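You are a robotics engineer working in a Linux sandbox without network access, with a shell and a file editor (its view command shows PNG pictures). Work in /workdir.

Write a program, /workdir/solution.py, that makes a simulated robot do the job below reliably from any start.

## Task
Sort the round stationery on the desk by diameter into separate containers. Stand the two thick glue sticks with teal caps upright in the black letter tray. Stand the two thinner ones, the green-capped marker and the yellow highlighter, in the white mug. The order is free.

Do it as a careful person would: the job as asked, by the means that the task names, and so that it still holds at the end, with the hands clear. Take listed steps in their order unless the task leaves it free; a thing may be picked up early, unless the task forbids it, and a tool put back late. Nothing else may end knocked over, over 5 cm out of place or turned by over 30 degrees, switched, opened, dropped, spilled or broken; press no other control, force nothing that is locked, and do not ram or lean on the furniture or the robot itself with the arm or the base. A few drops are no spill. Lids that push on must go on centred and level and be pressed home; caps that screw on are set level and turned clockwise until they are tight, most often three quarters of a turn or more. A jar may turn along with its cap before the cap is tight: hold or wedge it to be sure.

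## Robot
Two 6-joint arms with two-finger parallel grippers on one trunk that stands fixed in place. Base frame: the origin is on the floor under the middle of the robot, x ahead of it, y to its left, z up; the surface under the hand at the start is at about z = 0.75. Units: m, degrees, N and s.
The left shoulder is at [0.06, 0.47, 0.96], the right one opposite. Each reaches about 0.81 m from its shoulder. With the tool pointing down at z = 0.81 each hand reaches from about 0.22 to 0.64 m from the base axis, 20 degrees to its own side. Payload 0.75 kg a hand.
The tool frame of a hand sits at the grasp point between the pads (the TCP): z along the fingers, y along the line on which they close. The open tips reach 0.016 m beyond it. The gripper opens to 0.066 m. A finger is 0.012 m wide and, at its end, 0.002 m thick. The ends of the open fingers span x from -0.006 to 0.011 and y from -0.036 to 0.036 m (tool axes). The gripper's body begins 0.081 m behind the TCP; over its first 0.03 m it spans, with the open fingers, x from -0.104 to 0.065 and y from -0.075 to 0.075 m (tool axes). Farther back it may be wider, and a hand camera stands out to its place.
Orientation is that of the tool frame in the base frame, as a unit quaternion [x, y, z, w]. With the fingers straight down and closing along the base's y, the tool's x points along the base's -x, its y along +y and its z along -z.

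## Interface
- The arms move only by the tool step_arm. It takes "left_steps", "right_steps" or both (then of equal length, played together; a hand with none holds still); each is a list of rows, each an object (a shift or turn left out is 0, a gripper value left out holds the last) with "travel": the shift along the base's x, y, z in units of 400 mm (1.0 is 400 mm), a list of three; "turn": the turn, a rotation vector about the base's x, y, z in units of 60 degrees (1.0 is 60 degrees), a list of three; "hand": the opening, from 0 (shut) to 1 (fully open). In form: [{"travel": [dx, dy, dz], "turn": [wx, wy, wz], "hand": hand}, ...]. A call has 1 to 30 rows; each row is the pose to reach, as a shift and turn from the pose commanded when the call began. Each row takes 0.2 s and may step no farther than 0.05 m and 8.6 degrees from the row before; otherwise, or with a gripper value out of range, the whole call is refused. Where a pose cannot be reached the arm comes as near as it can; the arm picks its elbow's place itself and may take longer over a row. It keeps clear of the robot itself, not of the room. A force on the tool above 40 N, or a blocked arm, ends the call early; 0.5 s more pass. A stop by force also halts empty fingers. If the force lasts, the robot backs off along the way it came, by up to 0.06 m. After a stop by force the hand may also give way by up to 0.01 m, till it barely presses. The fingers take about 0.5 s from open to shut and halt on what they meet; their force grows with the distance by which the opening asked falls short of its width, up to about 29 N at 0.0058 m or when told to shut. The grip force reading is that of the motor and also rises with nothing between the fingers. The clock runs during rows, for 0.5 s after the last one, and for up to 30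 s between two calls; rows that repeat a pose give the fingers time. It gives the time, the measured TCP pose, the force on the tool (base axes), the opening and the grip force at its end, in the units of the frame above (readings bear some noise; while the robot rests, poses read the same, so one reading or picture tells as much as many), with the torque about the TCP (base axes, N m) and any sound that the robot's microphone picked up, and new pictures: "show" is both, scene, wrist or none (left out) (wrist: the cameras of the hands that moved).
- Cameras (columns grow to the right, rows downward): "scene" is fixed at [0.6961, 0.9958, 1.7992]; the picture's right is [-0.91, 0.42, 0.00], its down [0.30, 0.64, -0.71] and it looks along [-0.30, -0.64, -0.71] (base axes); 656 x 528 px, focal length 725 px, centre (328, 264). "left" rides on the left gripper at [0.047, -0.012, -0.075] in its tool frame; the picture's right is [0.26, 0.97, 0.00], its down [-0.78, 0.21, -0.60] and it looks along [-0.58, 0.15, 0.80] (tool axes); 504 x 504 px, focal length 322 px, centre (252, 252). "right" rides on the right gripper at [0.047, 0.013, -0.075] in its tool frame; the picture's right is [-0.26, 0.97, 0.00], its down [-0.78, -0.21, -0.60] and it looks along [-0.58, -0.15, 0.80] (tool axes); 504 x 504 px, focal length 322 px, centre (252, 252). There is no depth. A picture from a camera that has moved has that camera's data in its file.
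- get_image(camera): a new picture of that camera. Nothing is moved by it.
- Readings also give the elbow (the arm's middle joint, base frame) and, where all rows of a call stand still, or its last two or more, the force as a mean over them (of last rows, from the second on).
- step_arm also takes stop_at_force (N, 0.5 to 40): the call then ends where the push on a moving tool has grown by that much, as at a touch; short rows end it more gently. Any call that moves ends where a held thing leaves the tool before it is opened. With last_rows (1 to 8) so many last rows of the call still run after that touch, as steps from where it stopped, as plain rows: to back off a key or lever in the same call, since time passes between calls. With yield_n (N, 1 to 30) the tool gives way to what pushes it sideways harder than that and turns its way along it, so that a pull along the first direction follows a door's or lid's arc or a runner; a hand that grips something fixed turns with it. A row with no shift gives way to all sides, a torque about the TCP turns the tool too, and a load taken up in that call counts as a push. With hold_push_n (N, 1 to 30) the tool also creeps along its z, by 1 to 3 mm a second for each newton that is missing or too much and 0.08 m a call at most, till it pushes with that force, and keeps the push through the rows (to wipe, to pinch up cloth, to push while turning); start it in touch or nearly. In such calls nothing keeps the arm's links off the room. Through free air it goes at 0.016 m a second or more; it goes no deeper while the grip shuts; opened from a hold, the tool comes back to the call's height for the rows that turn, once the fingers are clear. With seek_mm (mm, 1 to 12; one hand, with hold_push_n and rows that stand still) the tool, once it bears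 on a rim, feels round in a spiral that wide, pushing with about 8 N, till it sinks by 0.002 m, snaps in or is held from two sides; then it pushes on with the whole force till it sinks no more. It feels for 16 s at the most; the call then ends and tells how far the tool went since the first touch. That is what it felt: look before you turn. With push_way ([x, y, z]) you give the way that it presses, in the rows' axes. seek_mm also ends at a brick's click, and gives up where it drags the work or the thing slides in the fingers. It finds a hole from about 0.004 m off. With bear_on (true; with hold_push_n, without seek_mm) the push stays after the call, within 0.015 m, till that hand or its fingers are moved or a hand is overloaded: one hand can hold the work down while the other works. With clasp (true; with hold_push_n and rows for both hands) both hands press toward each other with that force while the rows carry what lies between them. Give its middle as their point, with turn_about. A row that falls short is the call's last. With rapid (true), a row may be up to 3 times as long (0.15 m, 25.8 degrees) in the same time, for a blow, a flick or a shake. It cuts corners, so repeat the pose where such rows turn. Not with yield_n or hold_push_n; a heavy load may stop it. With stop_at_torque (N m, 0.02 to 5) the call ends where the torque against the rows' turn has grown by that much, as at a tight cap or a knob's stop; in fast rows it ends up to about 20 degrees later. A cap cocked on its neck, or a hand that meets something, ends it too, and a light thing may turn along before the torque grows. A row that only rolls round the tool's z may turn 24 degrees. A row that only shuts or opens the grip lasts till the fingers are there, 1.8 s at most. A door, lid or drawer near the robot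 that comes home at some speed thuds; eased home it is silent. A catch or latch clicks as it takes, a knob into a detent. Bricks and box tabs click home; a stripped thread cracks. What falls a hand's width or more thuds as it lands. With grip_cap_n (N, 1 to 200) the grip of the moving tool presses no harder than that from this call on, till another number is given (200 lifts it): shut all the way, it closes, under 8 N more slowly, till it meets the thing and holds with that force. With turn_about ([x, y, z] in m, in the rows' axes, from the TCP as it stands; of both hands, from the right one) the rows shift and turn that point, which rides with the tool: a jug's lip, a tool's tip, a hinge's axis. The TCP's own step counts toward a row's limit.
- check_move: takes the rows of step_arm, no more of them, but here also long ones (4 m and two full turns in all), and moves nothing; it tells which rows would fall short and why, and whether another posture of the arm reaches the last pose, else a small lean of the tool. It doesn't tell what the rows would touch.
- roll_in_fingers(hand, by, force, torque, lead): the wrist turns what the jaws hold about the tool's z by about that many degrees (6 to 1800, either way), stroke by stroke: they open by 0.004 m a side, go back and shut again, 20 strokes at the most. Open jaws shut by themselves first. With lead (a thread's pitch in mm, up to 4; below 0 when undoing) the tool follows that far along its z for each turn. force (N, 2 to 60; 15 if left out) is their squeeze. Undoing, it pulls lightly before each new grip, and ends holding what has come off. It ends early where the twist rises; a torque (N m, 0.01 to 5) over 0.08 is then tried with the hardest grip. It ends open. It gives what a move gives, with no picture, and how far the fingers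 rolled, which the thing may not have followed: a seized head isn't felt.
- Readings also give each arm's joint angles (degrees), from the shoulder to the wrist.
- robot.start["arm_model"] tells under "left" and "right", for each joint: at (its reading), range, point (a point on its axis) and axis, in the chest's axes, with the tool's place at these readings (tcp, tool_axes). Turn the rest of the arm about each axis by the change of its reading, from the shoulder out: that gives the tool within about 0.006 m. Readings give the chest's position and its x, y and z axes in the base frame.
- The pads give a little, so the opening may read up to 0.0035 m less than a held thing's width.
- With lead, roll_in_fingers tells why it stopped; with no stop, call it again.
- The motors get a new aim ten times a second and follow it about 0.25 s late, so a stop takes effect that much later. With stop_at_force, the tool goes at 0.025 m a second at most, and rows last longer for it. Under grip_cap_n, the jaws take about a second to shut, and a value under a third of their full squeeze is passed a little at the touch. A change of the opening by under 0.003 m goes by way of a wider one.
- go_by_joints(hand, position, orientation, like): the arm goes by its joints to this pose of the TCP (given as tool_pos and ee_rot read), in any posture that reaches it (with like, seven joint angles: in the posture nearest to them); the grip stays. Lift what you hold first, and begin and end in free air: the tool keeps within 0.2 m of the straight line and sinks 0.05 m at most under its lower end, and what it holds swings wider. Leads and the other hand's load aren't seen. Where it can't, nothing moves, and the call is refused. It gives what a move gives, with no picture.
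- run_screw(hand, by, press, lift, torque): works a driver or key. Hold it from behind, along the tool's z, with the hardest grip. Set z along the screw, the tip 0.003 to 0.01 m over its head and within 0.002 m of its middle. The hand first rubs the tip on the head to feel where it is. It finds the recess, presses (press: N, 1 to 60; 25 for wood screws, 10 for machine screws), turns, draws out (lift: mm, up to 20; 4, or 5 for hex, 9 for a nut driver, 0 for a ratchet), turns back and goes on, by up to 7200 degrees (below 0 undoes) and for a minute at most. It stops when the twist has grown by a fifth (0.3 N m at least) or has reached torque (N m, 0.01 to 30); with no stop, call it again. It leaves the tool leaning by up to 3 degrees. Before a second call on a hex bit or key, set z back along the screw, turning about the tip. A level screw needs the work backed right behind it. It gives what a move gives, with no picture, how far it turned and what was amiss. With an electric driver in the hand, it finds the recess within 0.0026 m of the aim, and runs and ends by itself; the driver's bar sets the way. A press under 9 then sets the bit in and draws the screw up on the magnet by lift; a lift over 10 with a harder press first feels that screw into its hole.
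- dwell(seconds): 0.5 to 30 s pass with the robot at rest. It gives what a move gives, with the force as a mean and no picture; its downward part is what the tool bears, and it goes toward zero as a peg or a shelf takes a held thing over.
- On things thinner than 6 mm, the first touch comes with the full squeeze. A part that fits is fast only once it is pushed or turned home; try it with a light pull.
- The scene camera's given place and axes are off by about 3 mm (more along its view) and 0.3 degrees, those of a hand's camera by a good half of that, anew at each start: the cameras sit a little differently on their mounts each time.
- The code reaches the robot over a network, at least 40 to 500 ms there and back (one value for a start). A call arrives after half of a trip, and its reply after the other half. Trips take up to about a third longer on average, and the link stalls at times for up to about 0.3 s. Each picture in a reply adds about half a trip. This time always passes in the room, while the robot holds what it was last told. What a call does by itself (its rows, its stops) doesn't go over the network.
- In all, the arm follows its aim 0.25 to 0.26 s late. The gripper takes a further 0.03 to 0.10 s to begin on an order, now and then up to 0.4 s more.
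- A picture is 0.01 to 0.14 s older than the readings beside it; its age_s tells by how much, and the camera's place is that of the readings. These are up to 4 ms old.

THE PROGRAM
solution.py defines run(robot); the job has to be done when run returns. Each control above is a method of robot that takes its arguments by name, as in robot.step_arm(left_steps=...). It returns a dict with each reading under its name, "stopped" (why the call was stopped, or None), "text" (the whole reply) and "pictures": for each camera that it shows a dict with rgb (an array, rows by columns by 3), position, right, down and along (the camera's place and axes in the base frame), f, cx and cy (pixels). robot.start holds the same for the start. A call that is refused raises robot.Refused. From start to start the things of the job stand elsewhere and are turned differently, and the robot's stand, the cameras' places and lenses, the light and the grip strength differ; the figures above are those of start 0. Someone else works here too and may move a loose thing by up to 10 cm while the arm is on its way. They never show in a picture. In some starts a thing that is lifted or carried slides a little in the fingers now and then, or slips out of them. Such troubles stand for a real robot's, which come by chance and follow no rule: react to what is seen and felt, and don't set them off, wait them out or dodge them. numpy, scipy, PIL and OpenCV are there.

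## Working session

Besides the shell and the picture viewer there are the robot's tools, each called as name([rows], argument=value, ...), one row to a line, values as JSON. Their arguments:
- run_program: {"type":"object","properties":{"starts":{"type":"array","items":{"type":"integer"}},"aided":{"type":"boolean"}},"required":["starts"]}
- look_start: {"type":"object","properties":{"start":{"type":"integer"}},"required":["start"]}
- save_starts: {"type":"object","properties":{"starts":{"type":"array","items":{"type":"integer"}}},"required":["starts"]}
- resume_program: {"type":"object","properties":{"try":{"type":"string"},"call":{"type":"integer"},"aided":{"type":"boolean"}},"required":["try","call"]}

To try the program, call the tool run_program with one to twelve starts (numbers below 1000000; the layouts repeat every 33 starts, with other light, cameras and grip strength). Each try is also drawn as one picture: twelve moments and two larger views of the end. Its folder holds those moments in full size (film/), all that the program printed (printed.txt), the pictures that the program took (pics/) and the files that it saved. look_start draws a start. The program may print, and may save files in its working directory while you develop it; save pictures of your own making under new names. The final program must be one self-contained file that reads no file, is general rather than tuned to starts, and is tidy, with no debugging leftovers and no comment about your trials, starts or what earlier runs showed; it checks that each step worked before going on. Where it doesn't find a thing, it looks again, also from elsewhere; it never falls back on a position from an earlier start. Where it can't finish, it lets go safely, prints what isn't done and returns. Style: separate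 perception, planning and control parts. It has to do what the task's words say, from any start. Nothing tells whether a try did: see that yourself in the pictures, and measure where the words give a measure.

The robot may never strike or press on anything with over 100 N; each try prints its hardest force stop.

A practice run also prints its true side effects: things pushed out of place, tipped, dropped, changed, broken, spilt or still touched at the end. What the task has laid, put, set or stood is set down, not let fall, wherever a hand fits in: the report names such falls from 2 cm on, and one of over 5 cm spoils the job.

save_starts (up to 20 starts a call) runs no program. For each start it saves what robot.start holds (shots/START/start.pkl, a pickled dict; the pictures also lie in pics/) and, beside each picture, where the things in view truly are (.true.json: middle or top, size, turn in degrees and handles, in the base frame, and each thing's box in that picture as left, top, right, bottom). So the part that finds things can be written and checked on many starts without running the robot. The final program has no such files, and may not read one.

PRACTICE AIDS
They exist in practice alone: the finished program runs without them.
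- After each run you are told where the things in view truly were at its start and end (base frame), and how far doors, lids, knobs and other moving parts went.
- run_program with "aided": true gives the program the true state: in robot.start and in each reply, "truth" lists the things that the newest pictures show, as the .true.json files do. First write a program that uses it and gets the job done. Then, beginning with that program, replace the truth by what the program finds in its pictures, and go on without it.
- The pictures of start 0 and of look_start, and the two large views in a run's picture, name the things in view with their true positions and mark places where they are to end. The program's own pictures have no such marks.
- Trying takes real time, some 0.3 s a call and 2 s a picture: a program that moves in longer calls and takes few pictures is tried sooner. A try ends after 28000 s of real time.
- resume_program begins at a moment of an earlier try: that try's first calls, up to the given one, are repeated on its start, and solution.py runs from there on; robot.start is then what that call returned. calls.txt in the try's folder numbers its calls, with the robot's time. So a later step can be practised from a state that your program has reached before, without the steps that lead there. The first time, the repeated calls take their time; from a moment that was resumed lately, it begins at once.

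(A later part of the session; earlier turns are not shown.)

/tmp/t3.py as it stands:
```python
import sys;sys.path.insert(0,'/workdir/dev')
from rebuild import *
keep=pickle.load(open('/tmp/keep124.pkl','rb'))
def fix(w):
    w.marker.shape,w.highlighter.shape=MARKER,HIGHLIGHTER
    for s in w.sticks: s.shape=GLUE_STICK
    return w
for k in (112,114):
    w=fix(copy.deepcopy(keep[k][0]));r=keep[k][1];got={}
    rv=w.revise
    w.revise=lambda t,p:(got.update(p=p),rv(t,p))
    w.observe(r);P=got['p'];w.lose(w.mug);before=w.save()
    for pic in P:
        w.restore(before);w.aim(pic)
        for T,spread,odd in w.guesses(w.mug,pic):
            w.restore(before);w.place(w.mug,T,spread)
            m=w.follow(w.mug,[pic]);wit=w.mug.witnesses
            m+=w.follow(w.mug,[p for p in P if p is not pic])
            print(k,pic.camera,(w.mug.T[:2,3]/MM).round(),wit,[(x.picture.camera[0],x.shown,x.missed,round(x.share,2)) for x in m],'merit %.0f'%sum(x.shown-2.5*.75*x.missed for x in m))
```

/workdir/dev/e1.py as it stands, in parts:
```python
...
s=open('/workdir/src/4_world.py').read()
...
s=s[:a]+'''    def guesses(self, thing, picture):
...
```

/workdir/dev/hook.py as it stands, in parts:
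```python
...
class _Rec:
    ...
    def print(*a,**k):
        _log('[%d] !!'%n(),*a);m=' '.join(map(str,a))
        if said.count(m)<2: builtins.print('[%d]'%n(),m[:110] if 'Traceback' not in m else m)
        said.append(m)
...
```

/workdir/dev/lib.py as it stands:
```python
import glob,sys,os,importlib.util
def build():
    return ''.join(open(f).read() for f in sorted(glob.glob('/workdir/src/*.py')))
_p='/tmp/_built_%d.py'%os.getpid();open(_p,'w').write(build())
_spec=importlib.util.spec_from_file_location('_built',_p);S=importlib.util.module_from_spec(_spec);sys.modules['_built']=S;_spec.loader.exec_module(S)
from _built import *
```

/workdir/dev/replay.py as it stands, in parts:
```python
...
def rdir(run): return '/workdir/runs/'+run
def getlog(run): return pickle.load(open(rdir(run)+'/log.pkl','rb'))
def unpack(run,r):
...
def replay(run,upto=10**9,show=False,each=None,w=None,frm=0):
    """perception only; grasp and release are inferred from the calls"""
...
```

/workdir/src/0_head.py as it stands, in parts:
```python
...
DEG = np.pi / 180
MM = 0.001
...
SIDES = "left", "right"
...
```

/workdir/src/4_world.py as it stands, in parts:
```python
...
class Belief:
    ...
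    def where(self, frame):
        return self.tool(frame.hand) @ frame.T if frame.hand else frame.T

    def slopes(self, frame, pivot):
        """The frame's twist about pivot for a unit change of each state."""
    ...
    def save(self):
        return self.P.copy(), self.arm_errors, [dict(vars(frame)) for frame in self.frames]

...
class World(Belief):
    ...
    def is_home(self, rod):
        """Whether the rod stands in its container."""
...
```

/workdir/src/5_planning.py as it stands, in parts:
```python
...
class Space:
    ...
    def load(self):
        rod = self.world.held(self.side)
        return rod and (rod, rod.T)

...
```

```bash
cd /workdir && cat src/5_planning.py src/6_control.py
```

```text
# ---------------------------------------------------------------- planning

class Setback(Exception):
    """A step did not work out and has to be planned again."""


@dataclass
class Move:
    """A straight way in to a pose at which a rod is grasped or set down."""
    side: str
    rod: Thing
    anchor: Thing           # the thing to which the goal is fixed
    goal: np.ndarray        # in the anchor's frame: the tool's pose for a grasp, else the rod's
    posture: np.ndarray
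    opening: float
    cost: float
    leeway: float           # by how much it may cut into the margins round other things
    way_out: np.ndarray = None      # from the goal to the hover pose
    route: list = None              # postures that lead to the hover pose


class Space:
    """The room that one arm has, given all that is known."""

    MARGINS = {Rod: 0.003, Mug: 0.003, Tray: 0.005, Monitor: 0.009}
    PLATFORM = (-0.4, -0.63, 0), (0.175, 0.63, 0.833)
    POLE = (-0.4, -0.08, 0), (-0.1, 0.08, 2)
    HAND_HULL = np.array([(-0.015, 0, -0.105), (0, 0, -0.03), (0, 0, -0.18)]), np.array([0.11, 0.06, 0.06])

    def __init__(self, world, side, leeway=0.0, other_posture=None):
        self.world, self.side, self.leeway, self.chain = world, side, leeway, world.chains[side]
        chain, q = world.chains[other(side)], world.posture(other(side)) if other_posture is None else other_posture
        links = chain.link_balls(q)
        self.other_arm = (np.vstack([carry(chain.tool(q), self.HAND_HULL[0]), links[0]]),
                          np.r_[self.HAND_HULL[1], links[1]])
        self.obstacles = world.obstacles()
        tops = [T[2, 3] + abs(T[2, 2]) * thing.shape.length / 2 for thing, T in self.obstacles.items()
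                if isinstance(thing.shape, Rod)]
        self.ceiling = max(tops + [DESK + 0.1]) + 0.02

    def postures(self, T):
        return self.chain.postures(shifted(T, -self.world.shift(self.side)))

    def tool(self, q):
        return shifted(self.chain.tool(q), self.world.shift(self.side))

    def line(self, posture, A, B, count=None):
        """Postures that take the tool straight from A to B, starting near posture; None if there are none."""
        twist = twist_between(A, B)
        count = count or int(max(norm(twist[3:]) / 0.012, norm(twist[:3]) / (4 * DEG))) + 1
        options, possible = self.chain.postures(np.array([
            shifted(twisted(A, twist * k / count), -self.world.shift(self.side)) for k in range(count + 1)]), 0.01)
        wrist = abs(options[0] - posture).sum(1).argmin()
        smooth = abs(np.diff(options[:, wrist], axis=0)).max() < 14 * DEG
        return options[:, wrist] if smooth and possible[1:, wrist].all() else None

    def room(self, points, radii, without=None):
        """How far balls stay from all things, beyond the margins."""
        gaps = [thing.shape.distance(carry(inv(T), points)) - self.MARGINS[type(thing.shape)]
                for thing, T in self.obstacles.items() if thing is not without]
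        return np.min(gaps + [np.ones(points.shape[:-1])], 0) - radii + self.leeway

    def gap(self, q, opening, load=None, without=None, aloft=False):
        """For each posture: the least room that the arm, and its load (rod, pose in the hand), have."""
        middles, radii = self.chain.balls(q, opening)
        middles, is_tip = middles + self.world.shift(self.side), radii < 0.0135
        is_tip[2 * sum(len(xs) for xs, *_ in Chain.FINGER):] = False
        radii = radii + np.where(is_tip, 0, 0.003)
        radii[-10:] += 0.006
        height = middles[..., 2] - radii - (self.ceiling - 0.01 if aloft else DESK)
        robot = [box_distance(middles, *box) for box in (self.PLATFORM, self.POLE)]
        robot += [tube_distance(middles - chain.shoulder, -1, 0.1, -0.2, 0.04) for chain in self.world.chains.values()]
        robot.append((norm(middles[..., None, :] - self.other_arm[0], axis=-1) - self.other_arm[1]).min(-1) - 0.03)
        gaps = [self.room(middles, radii, without), (np.min(robot, 0) - radii - 0.004)[..., :-4],
                np.where(is_tip & (height > -0.002) & (not aloft), 1, height)]
        if load is not None:
            middles, radii = load[0].shape.balls()
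            middles = carry(self.tool(q) @ load[1], middles)
            gaps.append(self.room(middles, radii, load[0]) + (0 if aloft else 0.003))
            gaps += [middles[..., 2] - radii - self.ceiling + 0.01] if aloft else []
        return np.min([gap.min(-1) for gap in gaps], 0)

    def load(self):
        rod = self.world.held(self.side)
        return rod and (rod, rod.T)

    def ways_out(self, T, opening, load, slanted=False):
        """Straight shifts that bring the hand, and its load, from T to above all loose things."""
        middles, radii = self.chain.hand_balls(opening)
        if load is not None:
            rod_middles, rod_radii = load[0].shape.balls()
            middles, radii = np.vstack([middles, carry(load[1], rod_middles)]), np.r_[radii, rod_radii]
        rise = max(self.ceiling + 0.012 - np.min(carry(T, middles)[:, 2] - radii), 0)
        ways = [-T[:3, 2], unit(UP - T[:3, 2]), UP] if load is None else [UP, unit(UP - T[:3, 2])]
        ways += [unit(UP + 0.8 * aside) for aside in heading(np.arange(0, 360, 45) * DEG)] if slanted else []
        return [way * rise / way[2] for way in ways if way[2] > 0.55]

    def way_out(self, posture, T, ways, *burden):
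        """The first of the ways that has about as much room as any: its shift, its postures and its room."""
        lines = [(way, self.line(posture, T, shifted(T, way))) for way in ways]
        found = [(way, line, self.gap(line[1:], *burden).min()) for way, line in lines if line is not None]
        enough = min(max([gap for *_, gap in found], default=0) - MM, 0.008)
        return next((entry for entry in found if entry[2] >= enough), (None, None, -1))

    def lowered(self, posture):
        """The lowest pose straight under the tool's at which neither the hand nor its load runs into anything."""
        (rod, H), T = self.load(), self.tool(posture)
        middles, radii = rod.shape.balls()
        while True:
            lower = shifted(T, -0.003 * UP)
            line, places = self.line(posture, T, lower), carry(lower @ H, middles)
            if (line is None or self.gap(line[1:], 2 * rod.shape.radius, (rod, H)).min() < -0.003
                    or np.min(places[:, 2] - radii) < self.world.level(places[0])):
                return T
            posture, T = line[-1], lower

    def route(self, start, goal, opening, load, rng):
        """Postures that lead from start to goal above all loose things; None if there are none.

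        With a load, the wrist stays bent to the same side."""
        ends = np.array([start, goal])
        end_gaps = np.minimum(self.gap(ends, opening, load, aloft=True) - 2 * MM, 0.008)
        front = min(self.tool(ends)[:, 0, 3].min(), 0.35) - (0.04 if load else 0.15)

        def is_free(q):
            nearness = np.maximum(1 - abs(q[:, None] - ends).max(-1) / (25 * DEG), 0)
            needed = (0.008 + nearness * (end_gaps - 0.008)).min(1)
            is_bent = (load is None) | (q[:, 4] * np.sign(start[4]) > min(abs(start[4]) - DEG, 10 * DEG))
            return (self.gap(q, opening, load, aloft=True) > needed) & (self.tool(q)[:, 0, 3] > front) & is_bent

        def is_open(a, b):
            return is_free(np.linspace(a, b, int(abs(b - a).max() / (2.5 * DEG)) + 3)[1:-1]).all()

        if is_open(start, goal):
            return [goal]
        noise = rng.normal(size=(900, 6)) * rng.uniform(0.2, 1.5, (900, 1)) * np.radians([15, 15, 18, 25, 25, 25])
        nodes = start + rng.uniform(-0.1, 1.1, (900, 1)).clip(0, 1) * (goal - start) + noise
        nodes = nodes[np.all((nodes > Chain.LIMITS[:, 0] + 0.1) & (nodes < Chain.LIMITS[:, 1] - 0.1), 1)]
        nodes = np.vstack([ends, nodes[is_free(nodes) & (abs(nodes[:, 4]) > 0.15)][:200]])
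        lengths = norm((nodes[:, None] - nodes) * (2, 2, 2, 1, 1, 0.7), axis=-1) ** 1.2 + 0.4
        proven = set()
        for _ in range(250):
            before, chain = dijkstra(lengths, indices=0, return_predecessors=True)[1], [1]
            while before[chain[0]] >= 0:
                chain.insert(0, before[chain[0]])
            if chain[0] != 0:
                return None
            for edge in zip(chain, chain[1:]):
                if edge not in proven and not is_open(*nodes[list(edge)]):
                    lengths[edge] = lengths[edge[::-1]] = np.inf
                    break
                proven.add(edge)
            else:
                return list(nodes[chain[1:]])
        return None


def awkwardness(q):
    """Cost of postures with a straight wrist, a stretched elbow or a joint near its end."""
    to_end = np.minimum(q - Chain.LIMITS[:, 0], Chain.LIMITS[:, 1] - q)
    return (np.maximum(1 - abs(q[..., 4]) / (40 * DEG), 0) ** 2 * 4 + np.maximum(1 - q[..., 2] / (70 * DEG), 0) * 2
            + np.sum(np.maximum(1 - to_end / (20 * DEG), 0) ** 2, -1))


def tightness(gap):
    """Cost of having little room."""
    return np.where(gap > 0, 0.012 / (np.maximum(gap, 0) + 0.004), np.inf)


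class Planner:
    """Chooses grasps, places and views."""

    # Postures close to the robot: one out of the other arm's way, and two that look across the desk.
    LOOKOUT = np.radians([35, -25, 95, 0, 82, 0])
    GLANCES = np.radians([[55, -25, 95, 0, 82, 0], [45, -25, 95, 20, 82, 0]])
    YAWS = np.arange(0, 360, 15) * DEG

    def __init__(self, world):
        self.world, self.rng = world, np.random.default_rng(1)
        self.shunned = []       # moves that did not work out

    def grips(self, rod, into):
        """Poses of the rod in the hand, each with its cost: held near an end, the rest pointing away from the hand."""
        shape, found = rod.shape, []
        for angle in np.arange(-90, 91, 7.5) * DEG:
            reach = (shape.radius - 0.0032 - 0.0025 * np.cos(angle)) / max(abs(np.sin(angle)), 0.01)
            between_pads = np.array([0.0025, 0, max(0.0135 - reach, 0.003)])
            for way in (1,) if into is self.world.tray else (1, -1):
                R = turn(1, np.pi * (way > 0) - angle)
                for from_end, dislike in ((0.006 + 0.13 * shape.length, 0), (0.012, 0.8), (0.4 * shape.length, 1.0)):
                    H = pose(R, between_pads - way * (shape.length / 2 - from_end) * R[:, 2])
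                    found.append((H, dislike + 2.0 * (way < 0)))
        return found

    def spots_in_mug(self, shape):
        """Poses with the foot on the mug's floor; those that lean toward the rim already have least far to tip."""
        mug = self.world.mug
        feet = np.vstack([np.zeros(3), 0.007 * heading(self.YAWS[::4]), 0.014 * heading(self.YAWS[::2]),
                          0.02 * heading(self.YAWS[1::2])])
        leans = np.radians([-16, -10, -5, 0, 5, 10, 16])
        yaw, lean, foot = (a.ravel() for a in np.meshgrid(self.YAWS, leans, range(len(feet))))
        R, feet = turn(2, yaw) @ turn(1, lean), feet[foot]
        floor = mug.shape.floor + 0.6 * shape.radius * abs(np.sin(lean)) - 0.5 * MM
        foot_off, top_off = norm(feet, axis=1), norm((feet + 0.07 * R[..., 2])[:, :2], axis=1)
        costs = np.interp(foot_off, (0, 0.014, 0.02), (0.8, 0, 0.6)) + 100 * np.maximum(0.018 - top_off, 0)
        return (mug.T @ pose(R, feet + floor[:, None] * UP + R[..., 2] * shape.length / 2),
                costs + 0.7 * (abs(lean) < 9 * DEG))

    def spots_on_level(self, shape, tray):
        """Poses upright near the middle of the tray or, without one, anyhow on the desk between the arms."""
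        rests = [pose(turn(2, yaw), shape.length / 2 * UP) for yaw in self.YAWS] if shape.can_stand else []
        if tray:
            grid = np.mgrid[-0.06:0.061:0.03, -0.105:0.106:0.035, 0:1].reshape(3, -1).T
            places, costs = carry(tray.T, grid + (tray.shape.floor - MM) * UP), 8 * norm(grid, axis=1)
        else:
            places = np.mgrid[0.36:0.53:0.04, -0.2:0.21:0.04, DESK:1:1].reshape(3, -1).T
            places = places[[self.world.level(place) == DESK for place in places]]
            costs = 5 * norm(places[:, :2] - (0.42, 0), axis=1)
            rests += [pose(lying(yaw) @ turn(2, roll), shape.radius * UP)
                      for yaw in self.YAWS[::2] for roll in (0, np.pi)]
        poses = np.array([shifted(rest, place) for place in places for rest in rests])
        return poses, np.repeat(costs, len(rests)) + 3 * (poses[:, 2, 2] < 0.5) * shape.can_stand

    def spots(self, rod, into, leeway):
        """Free poses in which the rod may be set down in a container or on the desk (None), with their costs."""
        is_mug = into is self.world.mug
        poses, costs = self.spots_in_mug(rod.shape) if is_mug else self.spots_on_level(rod.shape, into)
        middles, radii = rod.shape.balls()
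        room = Space(self.world, "left", leeway).room(carry(poses, middles[1:]), radii[1:], rod).min(1)
        costs = costs + (0.6 * tightness(room) if is_mug else tightness(room) + 3 * np.maximum(1 - room / 0.06, 0))
        best = np.argsort(costs)[:min(np.isfinite(costs).sum(), 900)]
        return poses[best], costs[best]

    def ranked(self, space, tools, costs, start, *burden, keep_wrist=False):
        """The tool poses that the arm can take, the best first: (cost, index, posture)."""
        options, possible = space.postures(tools)
        bend = options[..., 4] * np.sign(start[4]) if keep_wrist else abs(options[..., 4])
        index, wrist = np.nonzero(possible & (bend > 12 * DEG) & np.isfinite(costs)[:, None])
        q = options[index, wrist]
        if not len(q):
            return []
        costs = costs[index] + awkwardness(q) + tightness(space.gap(q, *burden))
        costs += 0.12 * norm(q - start, axis=1) + self.rng.uniform(0, 0.05, len(q))
        for move in self.shunned:
            likeness = np.sum(tools[index, :3, :3] * space.tool(move.posture)[:3, :3], (1, 2))
            costs += (move.side == space.side) * (likeness > 2.85)
        return [(costs[k], index[k], q[k]) for k in np.argsort(costs) if np.isfinite(costs[k])]

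    def settings(self, space, rod, H, into, spots, start):
        """Ways to set down a rod that is held as H, the best first."""
        poses, costs = spots
        if into is self.world.mug and H[:3, 2] @ H[:3, 3] > 0:
            poses = poses @ pose(turn(1, np.pi))
        tools, shut = poses @ inv(H), 2 * rod.shape.radius
        opening = shut + (0.01 if into is self.world.mug else 0.02)
        for cost, k, q in self.ranked(space, tools, costs, start, opening, None, rod, keep_wrist=True)[:25]:
            up = space.ways_out(tools[k], shut, (rod, H))[0]
            ways = [up] + [poses[k][:3, 2] * up[2] / poses[k][2, 2]] * (into is self.world.mug)
            way, line, gap = space.way_out(q, tools[k], ways, shut, (rod, H), rod)
            if gap > 0 and space.gap(line[-1:], shut, (rod, H), rod, True)[0] > 0 and space.way_out(
                    q, tools[k], space.ways_out(tools[k], opening, None), opening, None, rod)[2] > 0:
                anchor = into or self.world.monitor
                goal = inv(anchor.T) @ poses[k]
                yield Move(space.side, rod, anchor, goal, line[-1], opening, cost, space.leeway, way)

    def plan_setting(self, side, into, leeway):
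        """The best move that sets what a hand holds down there; None if there is none."""
        rod, space, start = self.world.held(side), Space(self.world, side, leeway), self.world.posture(side)
        for move in self.settings(space, rod, rod.T, into, self.spots(rod, into, leeway), start):
            move.route = space.route(start, move.posture, 2 * rod.shape.radius, space.load(), self.rng)
            if move.route:
                return move
        return None

    def graspings(self, space, rod, grips):
        """Grasps that an arm can take, the best first: (cost, posture, tool pose, opening, grip number)."""
        axis = rod.T[:3, 2]
        is_flat = abs(axis[2]) < 0.7
        level = unit(np.cross(UP, axis)) if is_flat else unit(np.cross(axis, (1, 0, 0)))
        T = pose(np.array([np.cross(level, axis), level, axis]).T, rod.T[:3, 3])
        rolls = np.radians([0, 12, -12, 22, -22, 180, 192, 168, 202, 158] if is_flat else np.arange(0, 360, 15))
        tools = (T @ pose(turn(2, rolls)) @ inv(np.array([H for H, _ in grips]))[:, None]).reshape(-1, 4, 4)
        tilts = np.arccos(np.clip(-tools[:, 2, 2], -1, 1)) * -np.sign(tools[:, 2, 0])
        costs = np.repeat([cost for _, cost in grips], len(rolls)) + 0.8 * (tilts - 20 * DEG) ** 2
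        found = []
        for spare, dislike in ((0.022, 0), (0.011, 1.2), (0.006, 2.4))[:2 + (space.leeway > 0)]:
            opening = 2 * rod.shape.radius + spare
            middles, radii = space.chain.hand_balls(opening)
            sunk = self.world.level(T[:3, 3]) + 0.6 * MM - np.min(carry(tools, middles[:4])[..., 2] - radii[:4], 1)
            back = np.maximum(sunk, 0) / np.maximum(-tools[:, 2, 2], 0.1)
            raised = shifted(tools, -back[:, None] * tools[:, :3, 2])
            ranked = self.ranked(space, raised, np.where(back < 0.004, costs + 600 * back + dislike, np.inf),
                                 self.world.posture(space.side), opening, None, rod)
            found += [(cost, q, raised[k], opening, k // len(rolls)) for cost, k, q in ranked]
        return sorted(found, key=lambda entry: entry[0])

    def plan_grasp(self, rod, into, leeway):
        """The best grasp from which the rod can be set down there; the other arm is taken to be at its lookout."""
        grips, spots, moves, onward = self.grips(rod, into), self.spots(rod, into, leeway), [], {}
        for side in SIDES:
            space = Space(self.world, side, leeway, self.LOOKOUT)
            for cost, q, tool, opening, grip in self.graspings(space, rod, grips)[:400]:
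                if len(moves) > 3 and cost + min(onward.values()) > sorted(m.cost for m in moves)[3]:
                    break
                load = rod, grips[grip][0]
                key = side, grip, q[4] > 0
                if key not in onward:
                    setting = next(self.settings(space, *load, into, spots, q), None)
                    onward[key] = setting.cost if setting else np.inf
                if onward[key] == np.inf:
                    continue
                way, line, gap = space.way_out(q, tool, space.ways_out(tool, opening, None), opening, None, rod)
                shut = 2 * rod.shape.radius
                if gap > 0 and space.gap(line[-1:], opening, None, rod, True)[0] > 0 and space.way_out(
                        q, tool, space.ways_out(tool, shut, load, True), shut, load, rod)[2] > -2 * MM:
                    total = cost + onward[key] + 0.5 * tightness(gap) + awkwardness(line).max()
                    moves.append(Move(side, rod, rod, inv(rod.T) @ tool, line[-1], opening, total, leeway, way))
        for move in sorted(moves, key=lambda move: move.cost)[:12]:
            space = Space(self.world, move.side, leeway, self.LOOKOUT)
            move.route = space.route(self.world.posture(move.side), move.posture, FULL_OPENING, None, self.rng)
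            if move.route:
                return move
        return None

    def plan_view(self, side, point, tried):
        """A route to a posture from which the hand's camera has a clear view of a point, unlike the eyes tried."""
        world, space = self.world, Space(self.world, side)
        yaw, tilt, roll, away = (a.ravel() for a in np.meshgrid(
            np.arange(0, 360, 20) * DEG, np.radians([0, 20, 40]), (0, np.pi), (0.26, 0.36)))
        R = turn(2, yaw) @ turn(1, np.pi - tilt) @ turn(2, roll)
        eyes = point - away[:, None] * (R @ unit(np.array([-0.2, 0, 1])))
        tools = pose(R, eyes - R @ world.cameras[side].T[:3, 3])
        sights = point + np.linspace(0.25, 1, 25)[:, None] * (eyes - point)[:, None]
        blocked = np.minimum(world.distance(sights), (norm(sights[..., None, :] - space.other_arm[0], axis=-1)
                                                      - space.other_arm[1]).min(-1) + 0.04).min(1) < 0.005
        costs = 4.0 * blocked + sum(3 * np.exp(-norm(eyes - eye, axis=1) / 0.1) for eye in tried)
        for _, k, q in self.ranked(space, tools, costs, world.posture(side), FULL_OPENING, None, None, True)[:5]:
            route = space.route(world.posture(side), q, FULL_OPENING, None, self.rng)
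            if route:
                return route, eyes[k]
        return None, None


# ---------------------------------------------------------------- control

class Body:
    """Passes calls on to the robot, and its readings to the world."""

    def __init__(self, robot, world):
        self.robot, self.world = robot, world
        self.arms = {side: Arm(self, side) for side in SIDES}

    def call(self, control, **arguments):
        try:
            reply = getattr(self.robot, control)(**arguments)
        except self.robot.Refused as refusal:
            raise Setback(f"a move was refused: {refusal}") from None
        self.world.read(reply)
        if reply["stopped"]:    # a stop leaves both arms aiming at where they are
            for side, arm in self.arms.items():
                arm.resume(self.world.joints[side])
        return reply

    def take_pictures(self):
        return self.call("step_arm", left_steps=[{}], right_steps=[{}], show="both")


class Arm:
    """Moves one arm to true poses, making up for its joints' offsets, sag and friction."""

    FRICTION = np.radians([0.2, 1.05, 0.48, 0.22, 0.28, 0.25])
    SAG = np.radians([0, 0.2, 0.11, 0.7, 0.47, 0])
    BEARING = 10.0      # an upward force (N) that is more than the joints' friction

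    def __init__(self, body, side):
        self.body, self.world, self.side, self.chain = body, body.world, side, body.world.chains[side]
        self.resume(self.world.joints[side] + self.sag(self.world.joints[side]))

    def sag(self, joints):
        return self.SAG * self.chain.gravity(joints)

    def resume(self, aim):
        """Starts from this aim, and forgets how far the joints trail it."""
        self.aim, self.ways = aim, np.zeros(6)
        self.middle = self.middle_in_air = np.zeros(6)

    def aims(self, postures):
        """The joint aims that take the arm through these true postures."""
        at, aims = self.world.joints[self.side], []
        for joints in np.asarray(postures) - self.world.offsets(self.side):
            moves = abs(joints - at) > 0.08 * DEG
            self.ways, at = np.where(moves, np.sign(joints - at), self.ways), np.where(moves, joints, at)
            aims.append(at + self.sag(at) + self.middle + self.ways * self.FRICTION)
        return aims

    def step(self, rows):
        return self.body.call("step_arm", **{self.side + "_steps": rows})

    def arrive(self, reply, aim):
        """Learns from where the joints came to rest."""
        if reply["stopped"]:
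            raise Setback(f"the {self.side} arm was {reply['stopped']}")
        joints = self.world.joints[self.side]
        self.aim, self.middle = aim, aim - joints - self.sag(joints) - self.ways * self.FRICTION

    def travel(self, route):
        """Goes through the postures of a route: in short rows with a load, else by the joints."""
        for goal in route:
            start = self.world.posture(self.side)
            if self.world.held(self.side):
                self.follow(np.linspace(start, goal, self.rows(start, goal) + 1)[1:])
            else:
                for posture in np.linspace(start, goal, self.legs(start, goal) + 1)[1:]:
                    self.swing(posture)
        self.middle_in_air = self.middle

    def swing(self, posture):
        self.middle = np.zeros(6)
        aim = self.aims([posture])[0]
        T = self.chain.tool(aim)
        self.arrive(self.body.call(
            "go_by_joints", hand=self.side, position=T[:3, 3].tolist(),
            orientation=Rotation.from_matrix(T[:3, :3]).as_quat().tolist(),
            like=np.insert(np.degrees(aim), 2, 0).tolist()), aim)

    def rows(self, start, goal):
        """How many rows a gentle swing takes."""
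        tools = self.chain.tool(np.linspace(start, goal, 11))
        twists = np.array([twist_between(A, B) for A, B in zip(tools, tools[1:])])
        return 1 + int(max(10 * norm(twists[:, 3:], axis=1).max() / 0.02,
                           10 * norm(twists[:, :3], axis=1).max() / (4 * DEG), abs(goal - start).max() / (5 * DEG)))

    def legs(self, start, goal):
        """Into how many legs a swing has to be cut so that none strays far from a straight line."""
        for count in range(1, 6):
            tips = self.chain.tool(np.linspace(start, goal, 8 * count + 1))[:, :3, 3]
            legs = [tips[8 * k:8 * k + 9] for k in range(count)]
            if all(leg[:, 2].min() > min(leg[0, 2], leg[-1, 2]) - 0.03
                   and norm(leg - np.linspace(leg[0], leg[-1], 9), axis=1).max() < 0.14 for leg in legs):
                break
        return count

    def follow(self, postures):
        for first in range(0, len(postures), 30):
            aims, rows = self.aims(postures[first:first + 30]), []
            for aim in aims:
                twist = twist_between(self.chain.tool(self.aim), self.chain.tool(aim))
                rows.append({"travel": (twist[3:] / 0.4).tolist(), "turn": (twist[:3] / (60 * DEG)).tolist()})
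            self.arrive(self.step(rows), aims[-1])

    def glide(self, goal, pace, passes, may_touch=False):
        """Takes the tool straight to goal, by pace in each row; further passes correct what it misses by."""
        space = Space(self.world, self.side)
        if not may_touch:
            self.middle = self.middle_in_air
        for _ in range(passes):
            posture = self.world.posture(self.side)
            twist = twist_between(space.tool(posture), goal)
            count = int(max(norm(twist[3:]) / pace, norm(twist[:3]) / (3 * DEG))) + 1
            line = space.line(posture, space.tool(posture), goal, count)
            if line is None:
                raise Setback(f"the {self.side} arm cannot go straight there")
            self.follow(line[1:])
            if not may_touch:
                self.middle_in_air = self.middle
            elif self.world.forces[self.side][2] > self.BEARING:
                self.ease_off()
                return
            if self.is_at(goal):
                return

    def ease_off(self):
        """Stops pressing on what the hand has come down on."""
        self.ways, self.middle = np.zeros(6), self.middle_in_air
        self.follow([self.world.posture(self.side)])

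    def is_at(self, goal, tolerance=0.002):
        miss = twist_between(self.world.tool(self.side), goal)
        return max(norm(miss[3:]), 0.08 * norm(miss[:3])) < tolerance

    def set_opening(self, *openings):
        """Takes the fingers through these openings; if a stop halts them, they are told the last one again."""
        rows = [{"hand": float(np.clip(opening / FULL_OPENING, 0, 1))} for opening in openings + openings[-1:]]
        for _ in range(3):
            if not self.step(rows)["stopped"]:
                return
            rows = rows[-1:] * 4
        raise Setback(f"the {self.side} fingers are stopped again and again")
```

```bash
cd /workdir && python -c "
from PIL import Image
rows=[]
for k in (110,112,114,121):
    ims=[Image.open('runs/027_start124/pics/%03d_%s.png'%(k,c)).convert('RGB') for c in ('scene','left','right')]
    ims=[i.resize((int(i.width*380/i.height),380)) for i in ims]
    W=sum(i.width for i in ims);r=Image.new('RGB',(W,380));x=0
    for i in ims: r.paste(i,(x,0));x+=i.width
    rows.append(r)
o=Image.new('RGB',(rows[0].width,380*len(rows)))
for k,r in enumerate(rows): o.paste(r,(0,380*k))
o.save('/tmp/v.png')"; cat dev/tr.py; cat mk.sh
```

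```text
from lib import *
from util import *
def true_things(th,keyxy=None):
    out=[]
    for t in th:
        n=t['name'];y=t.get('yaw',0)*DEG
        if n=='glue stick' and t['tilt']<20: out.append((n,GLUE_STICK,pose(p=[*t['centre'][:2],t['foot_top_z'][0]+.0485])))
        if n=='marker pen': out.append((n,MARKER,pose(lying(y),[*t['centre'][:2],.759])))
        if n=='highlighter': out.append((n,HIGHLIGHTER,pose(lying(y),[*t['centre'][:2],.7583])))
        if n=='mug': out.append((n,Mug(),pose(turn(2,y),np.r_[t['centre'][:2],.75]-.019*heading(y))))
        if n=='tray': out.append((n,Tray(),pose(turn(2,y),[*t['top'][:2],.75])))
    if keyxy is not None: out.append(('monitor',Monitor(),pose(turn(2,-3.4*DEG),[keyxy[0]-.04,keyxy[1]+.002,.75])))
    return out
def toolpose(r,side): return pose(Rotation.from_quat(r[side+'_ee_rot']).as_matrix(),r[side+'_tool_pos'])
def joints(r,side): return np.radians(np.delete(r[side+'_joint angles'],2))
def draw(im,pic,shape,T,hidden=None,k=2):
    o=Outline(pic,shape,T,hidden);off,f,seen=o.measure(2)
    for p,a,b,c in zip(o.pixels,off,f,seen):
        cv2.circle(im,tuple(np.round(((p+.5)*k-.5)*16).astype(int)),18,(0,255,0) if b else (255,0,0) if c else (90,90,255),-1,cv2.LINE_AA,4)
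NAMES={'mug':'mug','marker':'marker pen','highlighter':'highlighter','first glue stick':'glue stick','second glue stick':'glue stick','letter tray':'tray','monitor':'monitor'}
def errors(w,TH):
    out={}
    for t in w.things:
        c=[T for n,sh,T in TH if n==NAMES[t.name]]
        if t.T is None: out[t.name]=None;continue
        if not c: out[t.name]=(np.zeros(3),0);continue
        E=w.where(t);T=min(c,key=lambda T:norm(T[:3,3]-E[:3,3]))
        a=np.degrees(np.arccos(np.clip(E[:3,2]@T[:3,2] if t.shape.is_round else abs(E[:3,0]@T[:3,0]),-1,1)))
        out[t.name]=((E[:3,3]-T[:3,3])/MM,a)
    return out
def short(w,TH):
    e=errors(w,TH)
    return ' '.join('%s:%s'%(t.name[:3],'-' if e[t.name] is None else '%.0f,%.0f,%.0f/%.0f%s#%d'%(*e[t.name][0],e[t.name][1],''.join(c[0].upper() for c in t.witnesses),0)) for t in w.things)
def overlay(w,reply,k=1,cams=('scene','left','right'),gamma=.8):
    ims=[]
    for c in cams:
        if c not in reply['pictures']: continue
        d=reply['pictures'][c];pic=Picture(c,d);w.aim(pic)
        pic.blank_robot([w.arm_balls(o) for o in SIDES if o!=c],(w.told[c],w.openings[c]) if c in SIDES else None)
        im=cv2.resize((255*(np.asarray(d['rgb'])/255.)**gamma).astype('u1'),None,fx=k,fy=k,interpolation=cv2.INTER_CUBIC)
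        for t in w.things:
            if t.T is not None: draw(im,pic,t.shape,w.where(t),w.hiding(t),k)
        ims.append(im)
    return ims
def trace(w,names):
    f=w.follow
    def follow(t,pics):
        T=w.where(t);m=f(t,pics)
        if t.name in names: print('   ',t.name,(T[:3,3]/MM).round(),T[:3,2].round(2),'->',(w.where(t)[:3,3]/MM).round(),[(p.camera,x.shown,x.missed) for p,x in zip(pics,m)])
        return m
    w.follow=follow
cd /workdir; cat src/*.py > solution.py; [ "$1" = final ] || cat dev/hook.py >> solution.py; python3 -m py_compile solution.py && wc -l solution.py
```

View /tmp/v.png

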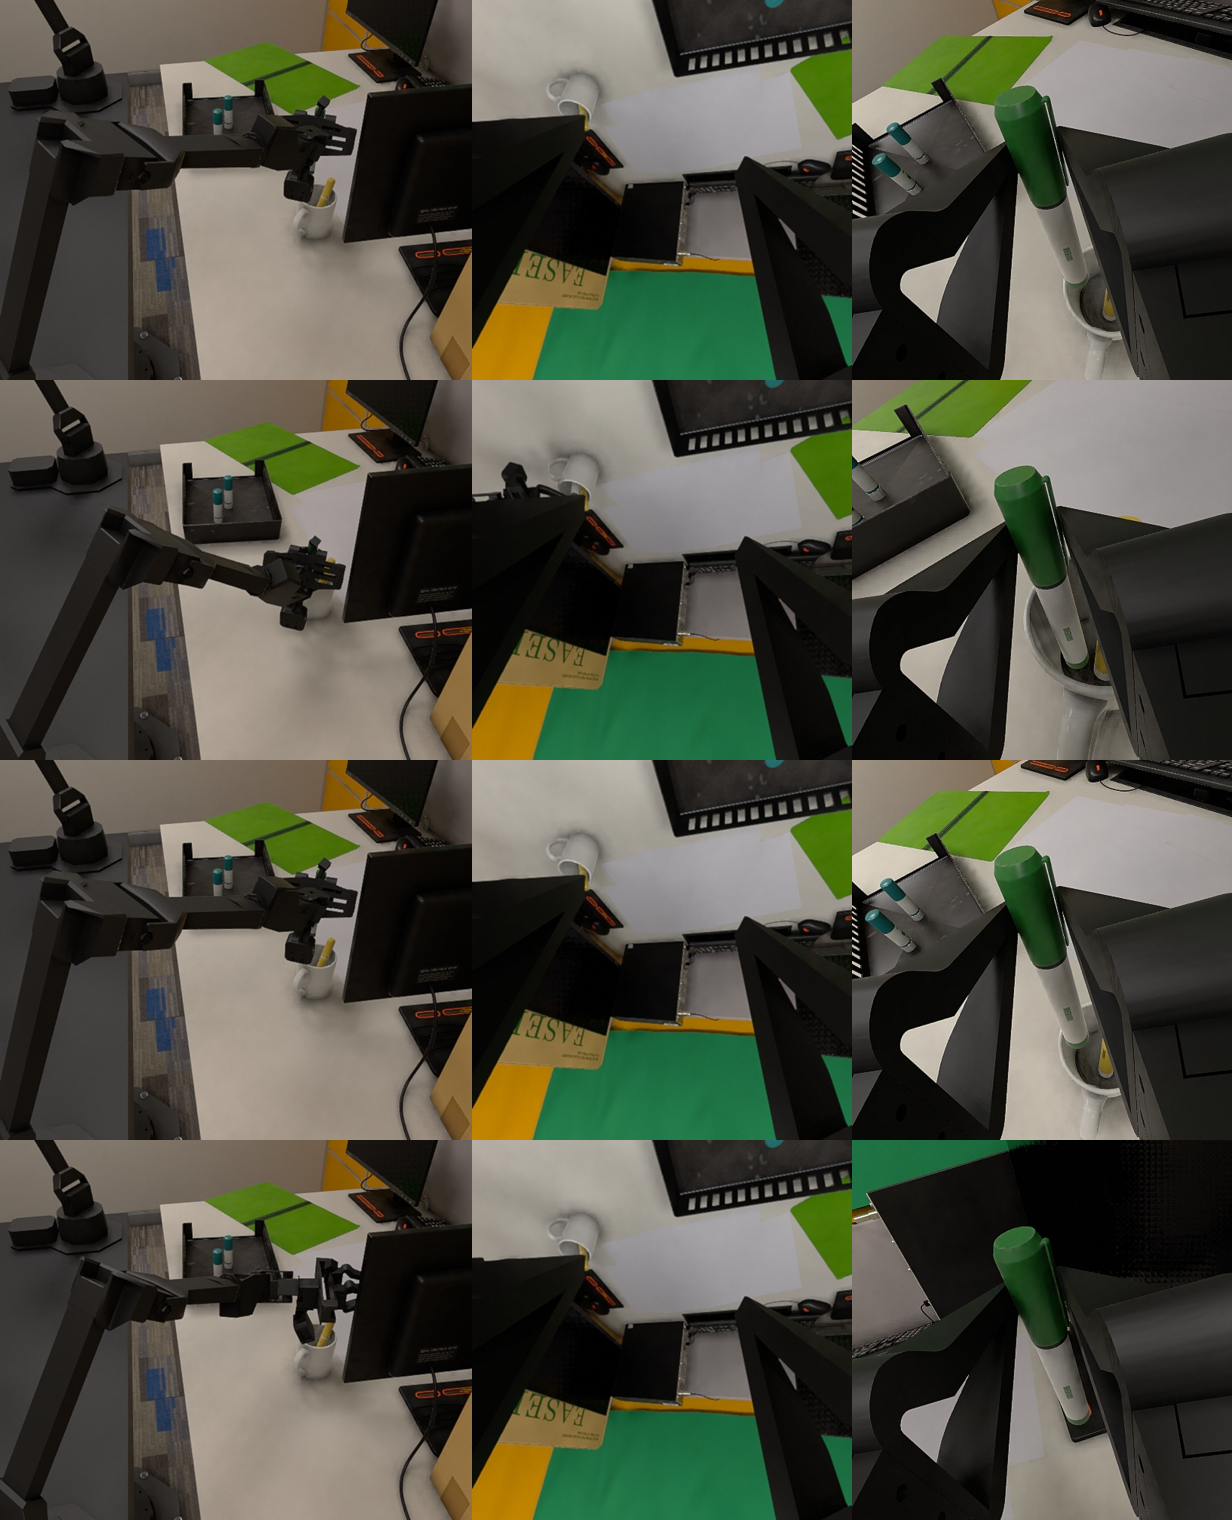

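```bash
cd /workdir/dev && export OMP_NUM_THREADS=1 && ls -la /tmp/keep124.pkl && cat lib.py | head -20 && timeout 500 python /tmp/t3.py 2>&1 | tail -40
```

```text
-rw-r--r-- 1 agent agent 13349706 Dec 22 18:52 /tmp/keep124.pkl
import glob,sys,os,importlib.util
def build():
    return ''.join(open(f).read() for f in sorted(glob.glob('/workdir/src/*.py')))
_p='/tmp/_built_%d.py'%os.getpid();open(_p,'w').write(build())
_spec=importlib.util.spec_from_file_location('_built',_p);S=importlib.util.module_from_spec(_spec);sys.modules['_built']=S;_spec.loader.exec_module(S)
from _built import *
112 scene [562. -80.] () [('s', 0, 6, 0), ('l', 23, 6, 0.48), ('r', 15, 1, 0.31)] merit 14
112 scene [450.  20.] () [('s', 0, 5, 0), ('l', 15, 14, 0.31), ('r', 9, 5, 0.19)] merit -21
112 scene [628.   3.] () [('s', 12, 21, 0.25), ('l', 26, 2, 0.54), ('r', 8, 39, 0.17)] merit -70
112 scene [224. -76.] ('scene',) [('s', 20, 0, 0.42), ('l', 0, 0, 0), ('r', 0, 0, 0)] merit 20
112 scene [545. 425.] () [('s', 28, 20, 0.58), ('l', 12, 36, 0.25), ('r', 17, 31, 0.35)] merit -106
112 left [557. -69.] ('left',) [('l', 26, 2, 0.54), ('s', 0, 0, 0), ('r', 11, 6, 0.23)] merit 22
112 left [ 500. -205.] () [('l', 0, 10, 0), ('s', 0, 20, 0), ('r', 0, 0, 0)] merit -56
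112 left [542. 430.] () [('l', 9, 9, 0.19), ('s', 29, 19, 0.6), ('r', 17, 31, 0.35)] merit -56
112 left [505. 215.] () [('l', 16, 32, 0.33), ('s', 11, 37, 0.23), ('r', 23, 25, 0.48)] merit -126
112 left [ 480. -355.] () [('l', 7, 0, 0.15), ('s', 0, 48, 0), ('r', 0, 0, 0)] merit -83
112 right [500. -15.] () [('r', 11, 12, 0.23), ('s', 0, 0, 0), ('l', 27, 2, 0.56)] merit 12
112 right [531.  -9.] () [('r', 5, 15, 0.1), ('s', 0, 0, 0), ('l', 28, 1, 0.58)] merit 3
112 right [610. 195.] () [('r', 15, 33, 0.31), ('s', 10, 38, 0.21), ('l', 6, 18, 0.12)] merit -136
112 right [510. 295.] () [('r', 19, 26, 0.4), ('s', 10, 38, 0.21), ('l', 15, 33, 0.31)] merit -138
112 right [510. 225.] () [('r', 22, 26, 0.46), ('s', 15, 33, 0.31), ('l', 13, 35, 0.27)] merit -126
114 scene [563. -78.] ('scene',) [('s', 23, 0, 0.48), ('l', 32, 1, 0.67), ('r', 18, 1, 0.38)] merit 69
114 scene [634.  -4.] () [('s', 7, 20, 0.15), ('l', 32, 1, 0.67), ('r', 0, 7, 0)] merit -14
114 scene [530. -71.] () [('s', 9, 11, 0.19), ('l', 33, 0, 0.69), ('r', 7, 29, 0.15)] merit -26
114 scene [545. 427.] ('scene',) [('s', 30, 18, 0.62), ('l', 12, 36, 0.25), ('r', 11, 37, 0.23)] merit -118
114 scene [475. 410.] () [('s', 17, 27, 0.35), ('l', 11, 18, 0.23), ('r', 15, 33, 0.31)] merit -103
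114 left [562. -78.] ('left',) [('l', 32, 1, 0.67), ('s', 23, 0, 0.48), ('r', 18, 1, 0.38)] merit 69
114 left [525. 475.] () [('l', 13, 35, 0.27), ('s', 15, 33, 0.31), ('r', 12, 36, 0.25)] merit -155
114 left [505. 215.] () [('l', 15, 33, 0.31), ('s', 0, 1, 0), ('r', 6, 36, 0.12)] merit -110
114 left [540. 320.] () [('l', 12, 36, 0.25), ('s', 13, 26, 0.27), ('r', 14, 34, 0.29)] merit -141
114 left [ 515. -126.] ('left',) [('l', 31, 1, 0.65), ('s', 12, 36, 0.25), ('r', 6, 14, 0.12)] merit -47
114 right [562. -78.] ('right',) [('r', 18, 1, 0.38), ('s', 22, 0, 0.46), ('l', 32, 1, 0.67)] merit 68
114 right [500. 395.] () [('r', 16, 32, 0.33), ('s', 17, 27, 0.35), ('l', 15, 33, 0.31)] merit -124
114 right [604.  19.] () [('r', 0, 2, 0), ('s', 0, 0, 0), ('l', 33, 1, 0.69)] merit 27
114 right [400. 200.] () [('r', 12, 16, 0.25), ('s', 0, 0, 0), ('l', 7, 41, 0.15)] merit -88
114 right [650. 220.] () [('r', 0, 0, 0), ('s', 9, 0, 0.19), ('l', 11, 12, 0.23)] merit -2
```

```bash
cd /workdir/dev && export OMP_NUM_THREADS=1 && cat > /tmp/t4.py <<'E'
import sys;sys.path.insert(0,'/workdir/dev')
from rebuild import *
keep=pickle.load(open('/tmp/keep124.pkl','rb'))
for k in keep:
    w=keep[k][0]
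    def sig(cam):
        J=w.slopes(w.cameras[cam],w.where(w.cameras[cam])[:3,3]);d=np.sqrt(np.diag(J@w.P@J.T));return (d[:3]/DEG).round(2),(d[3:]/MM).round(1)
    print(k,[sig(c) for c in('left','right','scene')])
E
python /tmp/t4.py
cat > /tmp/t5.py <<'E'
import sys;sys.path.insert(0,'/workdir/dev')
from replay import *
def each(w,k,r):
    def sig(cam):
        J=w.slopes(w.cameras[cam],w.where(w.cameras[cam])[:3,3]);d=np.sqrt(np.diag(J@w.P@J.T));return '%s %.1fdeg %.1fmm'%(cam[0],norm(d[:3])/DEG,norm(d[3:])/MM)
    print(k,[sig(c) for c in('left','right','scene')])
replay(sys.argv[1],each=each)
E
python /tmp/t5.py 028_start124
```

```text
110 [(array([0.08, 0.11, 0.18]), array([2.2, 1.8, 1. ])), (array([0.18, 0.16, 0.24]), array([1.6, 1.7, 0.6])), (array([0.08, 0.11, 0.17]), array([2.5, 1.8, 1.4]))]
112 [(array([2.68, 2.38, 2.84]), array([7.4, 8. , 4.2])), (array([0.1 , 0.23, 0.18]), array([1.8, 1.8, 0.9])), (array([0.08, 0.11, 0.17]), array([2.5, 1.8, 1.4]))]
114 [(array([2.68, 2.38, 2.84]), array([7.4, 8. , 4.2])), (array([0.14, 0.27, 0.2 ]), array([1.8, 1.8, 1. ])), (array([0.08, 0.11, 0.16]), array([2.5, 1.8, 1.4]))]
121 [(array([2.68, 2.38, 2.84]), array([7.4, 8. , 4.2])), (array([0.12, 0.24, 0.21]), array([1.8, 1.8, 1.1])), (array([0.08, 0.11, 0.16]), array([2.5, 1.8, 1.4]))]
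122 [(array([2.68, 2.38, 2.84]), array([7.4, 8. , 4.2])), (array([0.41, 0.37, 0.45]), array([2.1, 2.4, 2. ])), (array([0.08, 0.11, 0.16]), array([2.5, 1.8, 1.4]))]
5 ['l 4.6deg 11.6mm', 'r 4.6deg 11.6mm', 's 0.4deg 5.4mm']
10 ['l 0.4deg 4.8mm', 'r 0.5deg 4.7mm', 's 0.3deg 4.7mm']
15 ['l 0.6deg 5.9mm', 'r 0.4deg 3.8mm', 's 0.3deg 4.4mm']
17 ['l 0.5deg 3.0mm', 'r 0.3deg 3.4mm', 's 0.3deg 4.3mm']
19 ['l 0.5deg 2.9mm', 'r 0.3deg 3.4mm', 's 0.3deg 4.3mm']
21 ['l 0.4deg 2.8mm', 'r 0.3deg 3.4mm', 's 0.3deg 4.3mm']
23 ['l 0.4deg 2.9mm', 'r 0.3deg 3.4mm', 's 0.3deg 4.3mm']
25 ['l 0.6deg 3.5mm', 'r 0.3deg 3.4mm', 's 0.3deg 4.3mm']
27 ['l 0.5deg 3.4mm', 'r 0.3deg 3.4mm', 's 0.3deg 4.2mm']
30 ['l 0.5deg 3.4mm', 'r 0.3deg 3.4mm', 's 0.3deg 4.2mm']
33 ['l 0.5deg 3.4mm', 'r 0.3deg 3.4mm', 's 0.3deg 4.2mm']
36 ['l 0.5deg 3.3mm', 'r 0.3deg 3.4mm', 's 0.3deg 4.2mm']
38 ['l 0.3deg 2.6mm', 'r 0.3deg 3.4mm', 's 0.3deg 4.2mm']
40 ['l 0.3deg 2.6mm', 'r 0.3deg 3.4mm', 's 0.3deg 4.2mm']
42 ['l 0.3deg 2.5mm', 'r 0.3deg 3.3mm', 's 0.3deg 4.2mm']
44 ['l 0.3deg 2.7mm', 'r 0.3deg 3.3mm', 's 0.3deg 4.2mm']
46 ['l 0.5deg 3.2mm', 'r 0.3deg 3.3mm', 's 0.3deg 4.2mm']
48 ['l 0.4deg 3.1mm', 'r 0.3deg 3.3mm', 's 0.3deg 4.2mm']
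51 ['l 0.4deg 3.1mm', 'r 0.3deg 3.3mm', 's 0.3deg 4.2mm']
56 ['l 0.5deg 3.1mm', 'r 0.3deg 3.3mm', 's 0.3deg 4.2mm']
61 ['l 0.5deg 3.5mm', 'r 0.9deg 5.1mm', 's 0.3deg 4.2mm']
63 ['l 0.3deg 3.2mm', 'r 0.5deg 3.5mm', 's 0.3deg 3.9mm']
66 ['l 0.3deg 3.2mm', 'r 0.5deg 2.9mm', 's 0.3deg 3.9mm']
68 ['l 0.3deg 3.2mm', 'r 0.4deg 2.7mm', 's 0.3deg 3.9mm']
70 ['l 0.2deg 3.2mm', 'r 0.4deg 2.8mm', 's 0.3deg 3.9mm']
73 ['l 0.2deg 3.2mm', 'r 0.6deg 4.1mm', 's 0.2deg 3.8mm']
75 ['l 0.2deg 3.1mm', 'r 0.5deg 3.1mm', 's 0.2deg 3.8mm']
77 ['l 0.2deg 3.1mm', 'r 0.4deg 2.6mm', 's 0.2deg 3.8mm']
80 ['l 0.2deg 3.1mm', 'r 0.4deg 2.6mm', 's 0.2deg 3.8mm']
83 ['l 0.2deg 3.1mm', 'r 0.5deg 3.2mm', 's 0.2deg 3.7mm']
86 ['l 0.2deg 3.1mm', 'r 0.3deg 2.7mm', 's 0.2deg 3.7mm']
88 ['l 0.2deg 3.1mm', 'r 0.3deg 2.5mm', 's 0.2deg 3.7mm']
90 ['l 0.2deg 3.1mm', 'r 0.3deg 2.4mm', 's 0.2deg 3.7mm']
92 ['l 0.2deg 3.1mm', 'r 0.4deg 2.5mm', 's 0.2deg 3.6mm']
95 ['l 0.2deg 3.0mm', 'r 0.6deg 3.3mm', 's 0.2deg 3.5mm']
99 ['l 0.2deg 3.0mm', 'r 0.5deg 2.8mm', 's 0.2deg 3.5mm']
102 ['l 0.2deg 3.0mm', 'r 0.4deg 2.6mm', 's 0.2deg 3.5mm']
105 ['l 0.2deg 3.0mm', 'r 0.4deg 2.6mm', 's 0.2deg 3.5mm']
108 ['l 0.2deg 2.9mm', 'r 0.5deg 3.1mm', 's 0.2deg 3.4mm']
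111 ['l 0.3deg 3.1mm', 'r 0.3deg 2.9mm', 's 0.2deg 3.4mm']
```

```bash
cd /workdir/dev && export OMP_NUM_THREADS=1 && ls -d ../runs/*/log.pkl | wc -l && ls -d ../runs/*/log.pkl | sed 's/.*runs\///;s/\/log.pkl//' | tr '\n' ' ' && cat > doubt.py <<'E'
"""For logged tries: looks after which a resting hand's camera is more uncertain than before, and things that jump or get lost."""
from replay import *
from replay import _short
def check(run):
    out=[];last={}
    def sig(w,cam):
        J=w.slopes(w.cameras[cam],w.where(w.cameras[cam])[:3,3]);return norm(np.sqrt(np.diag(J@w.P@J.T))[:3])/DEG
    def each(w,k,r):
        if 'observe' not in vars(w):
            ob=w.observe
            def observe(r):
                a={c:sig(w,c) for c in SIDES};T={t:(None if t.T is None else w.where(t)[:3,3]) for t in w.things}
                t0=time.process_time();ob(r);last['t']=last.get('t',0)+time.process_time()-t0
                for c in SIDES:
                    if sig(w,c)>max(a[c]*1.5,1): out.append('[%d] doubt %s %.1f->%.1f'%(last['k'],c,a[c],sig(w,c)))
                for t in w.things:
                    if t is w.monitor or T[t] is None: continue
                    if t.T is None: out.append('[%d] lost %s'%(last['k'],t.name))
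                    elif norm(w.where(t)[:3,3]-T[t])>(.03 if t is not w.tray else .04): out.append('[%d] jump %s %.0f %s'%(last['k'],t.name,norm(w.where(t)[:3,3]-T[t])/MM,''.join(c[0] for c in t.witnesses)))
            w.observe=observe
        last['k']=k
    w=replay(run,each=each)
    print(run,'%.0fs'%last['t'],'home' if all(w.is_home(t) for t in w.things if isinstance(t.shape,Rod)) else 'NOT HOME','; '.join(out),flush=True)
for run in sys.argv[1:]: check(run)
E
R=$(ls -d ../runs/0{13,14,15,18,25,28}*/log.pkl | sed 's/.*runs\///;s/\/log.pkl//'); (echo $R | tr ' ' '\n' | xargs -P2 -n3 python doubt.py > /tmp/doubt_before.txt 2>&1 &) ; sleep 500; cat /tmp/doubt_before.txt
```

```text
52
003_start0 004_start1 004_start4 004_start9 010_start1 010_start2 010_start3 010_start7 012_start1 012_start2 012_start3 012_start7 013_start0 013_start10 013_start11 013_start12 013_start13 013_start14 013_start15 013_start4 013_start5 013_start6 013_start8 013_start9 014_start16 014_start17 014_start18 014_start19 014_start20 014_start21 014_start22 014_start23 014_start24 014_start25 014_start26 014_start39 015_start27 015_start28 015_start29 015_start30 015_start31 015_start32 016_start0 016_start1 018_start101 018_start106 025_start101 025_start106 025_start23 025_start5 028_start113 028_start124 013_start12 38s home 
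013_start0 55s home 
013_start13 31s home 
013_start10 32s home 
013_start14 56s home 
013_start11 39s home [55] jump highlighter 81 lrs
013_start15 30s home 
013_start6 26s home 
013_start4 28s home [57] jump highlighter 83 lrs
013_start8 40s home [36] lost marker; [105] jump marker 30 s
013_start5 39s home 
013_start9 34s home 
014_start16 34s home 
014_start19 35s home [66] jump highlighter 50 rs
014_start17 36s home 
014_start20 41s home [66] jump highlighter 74 lrs
014_start18 47s home [23] lost marker; [38] lost marker
014_start21 46s home [83] lost highlighter
014_start22 40s home 
014_start25 41s home [91] jump marker 61 lrs
014_start23 36s home [5] jump second glue stick 98 lrs
```

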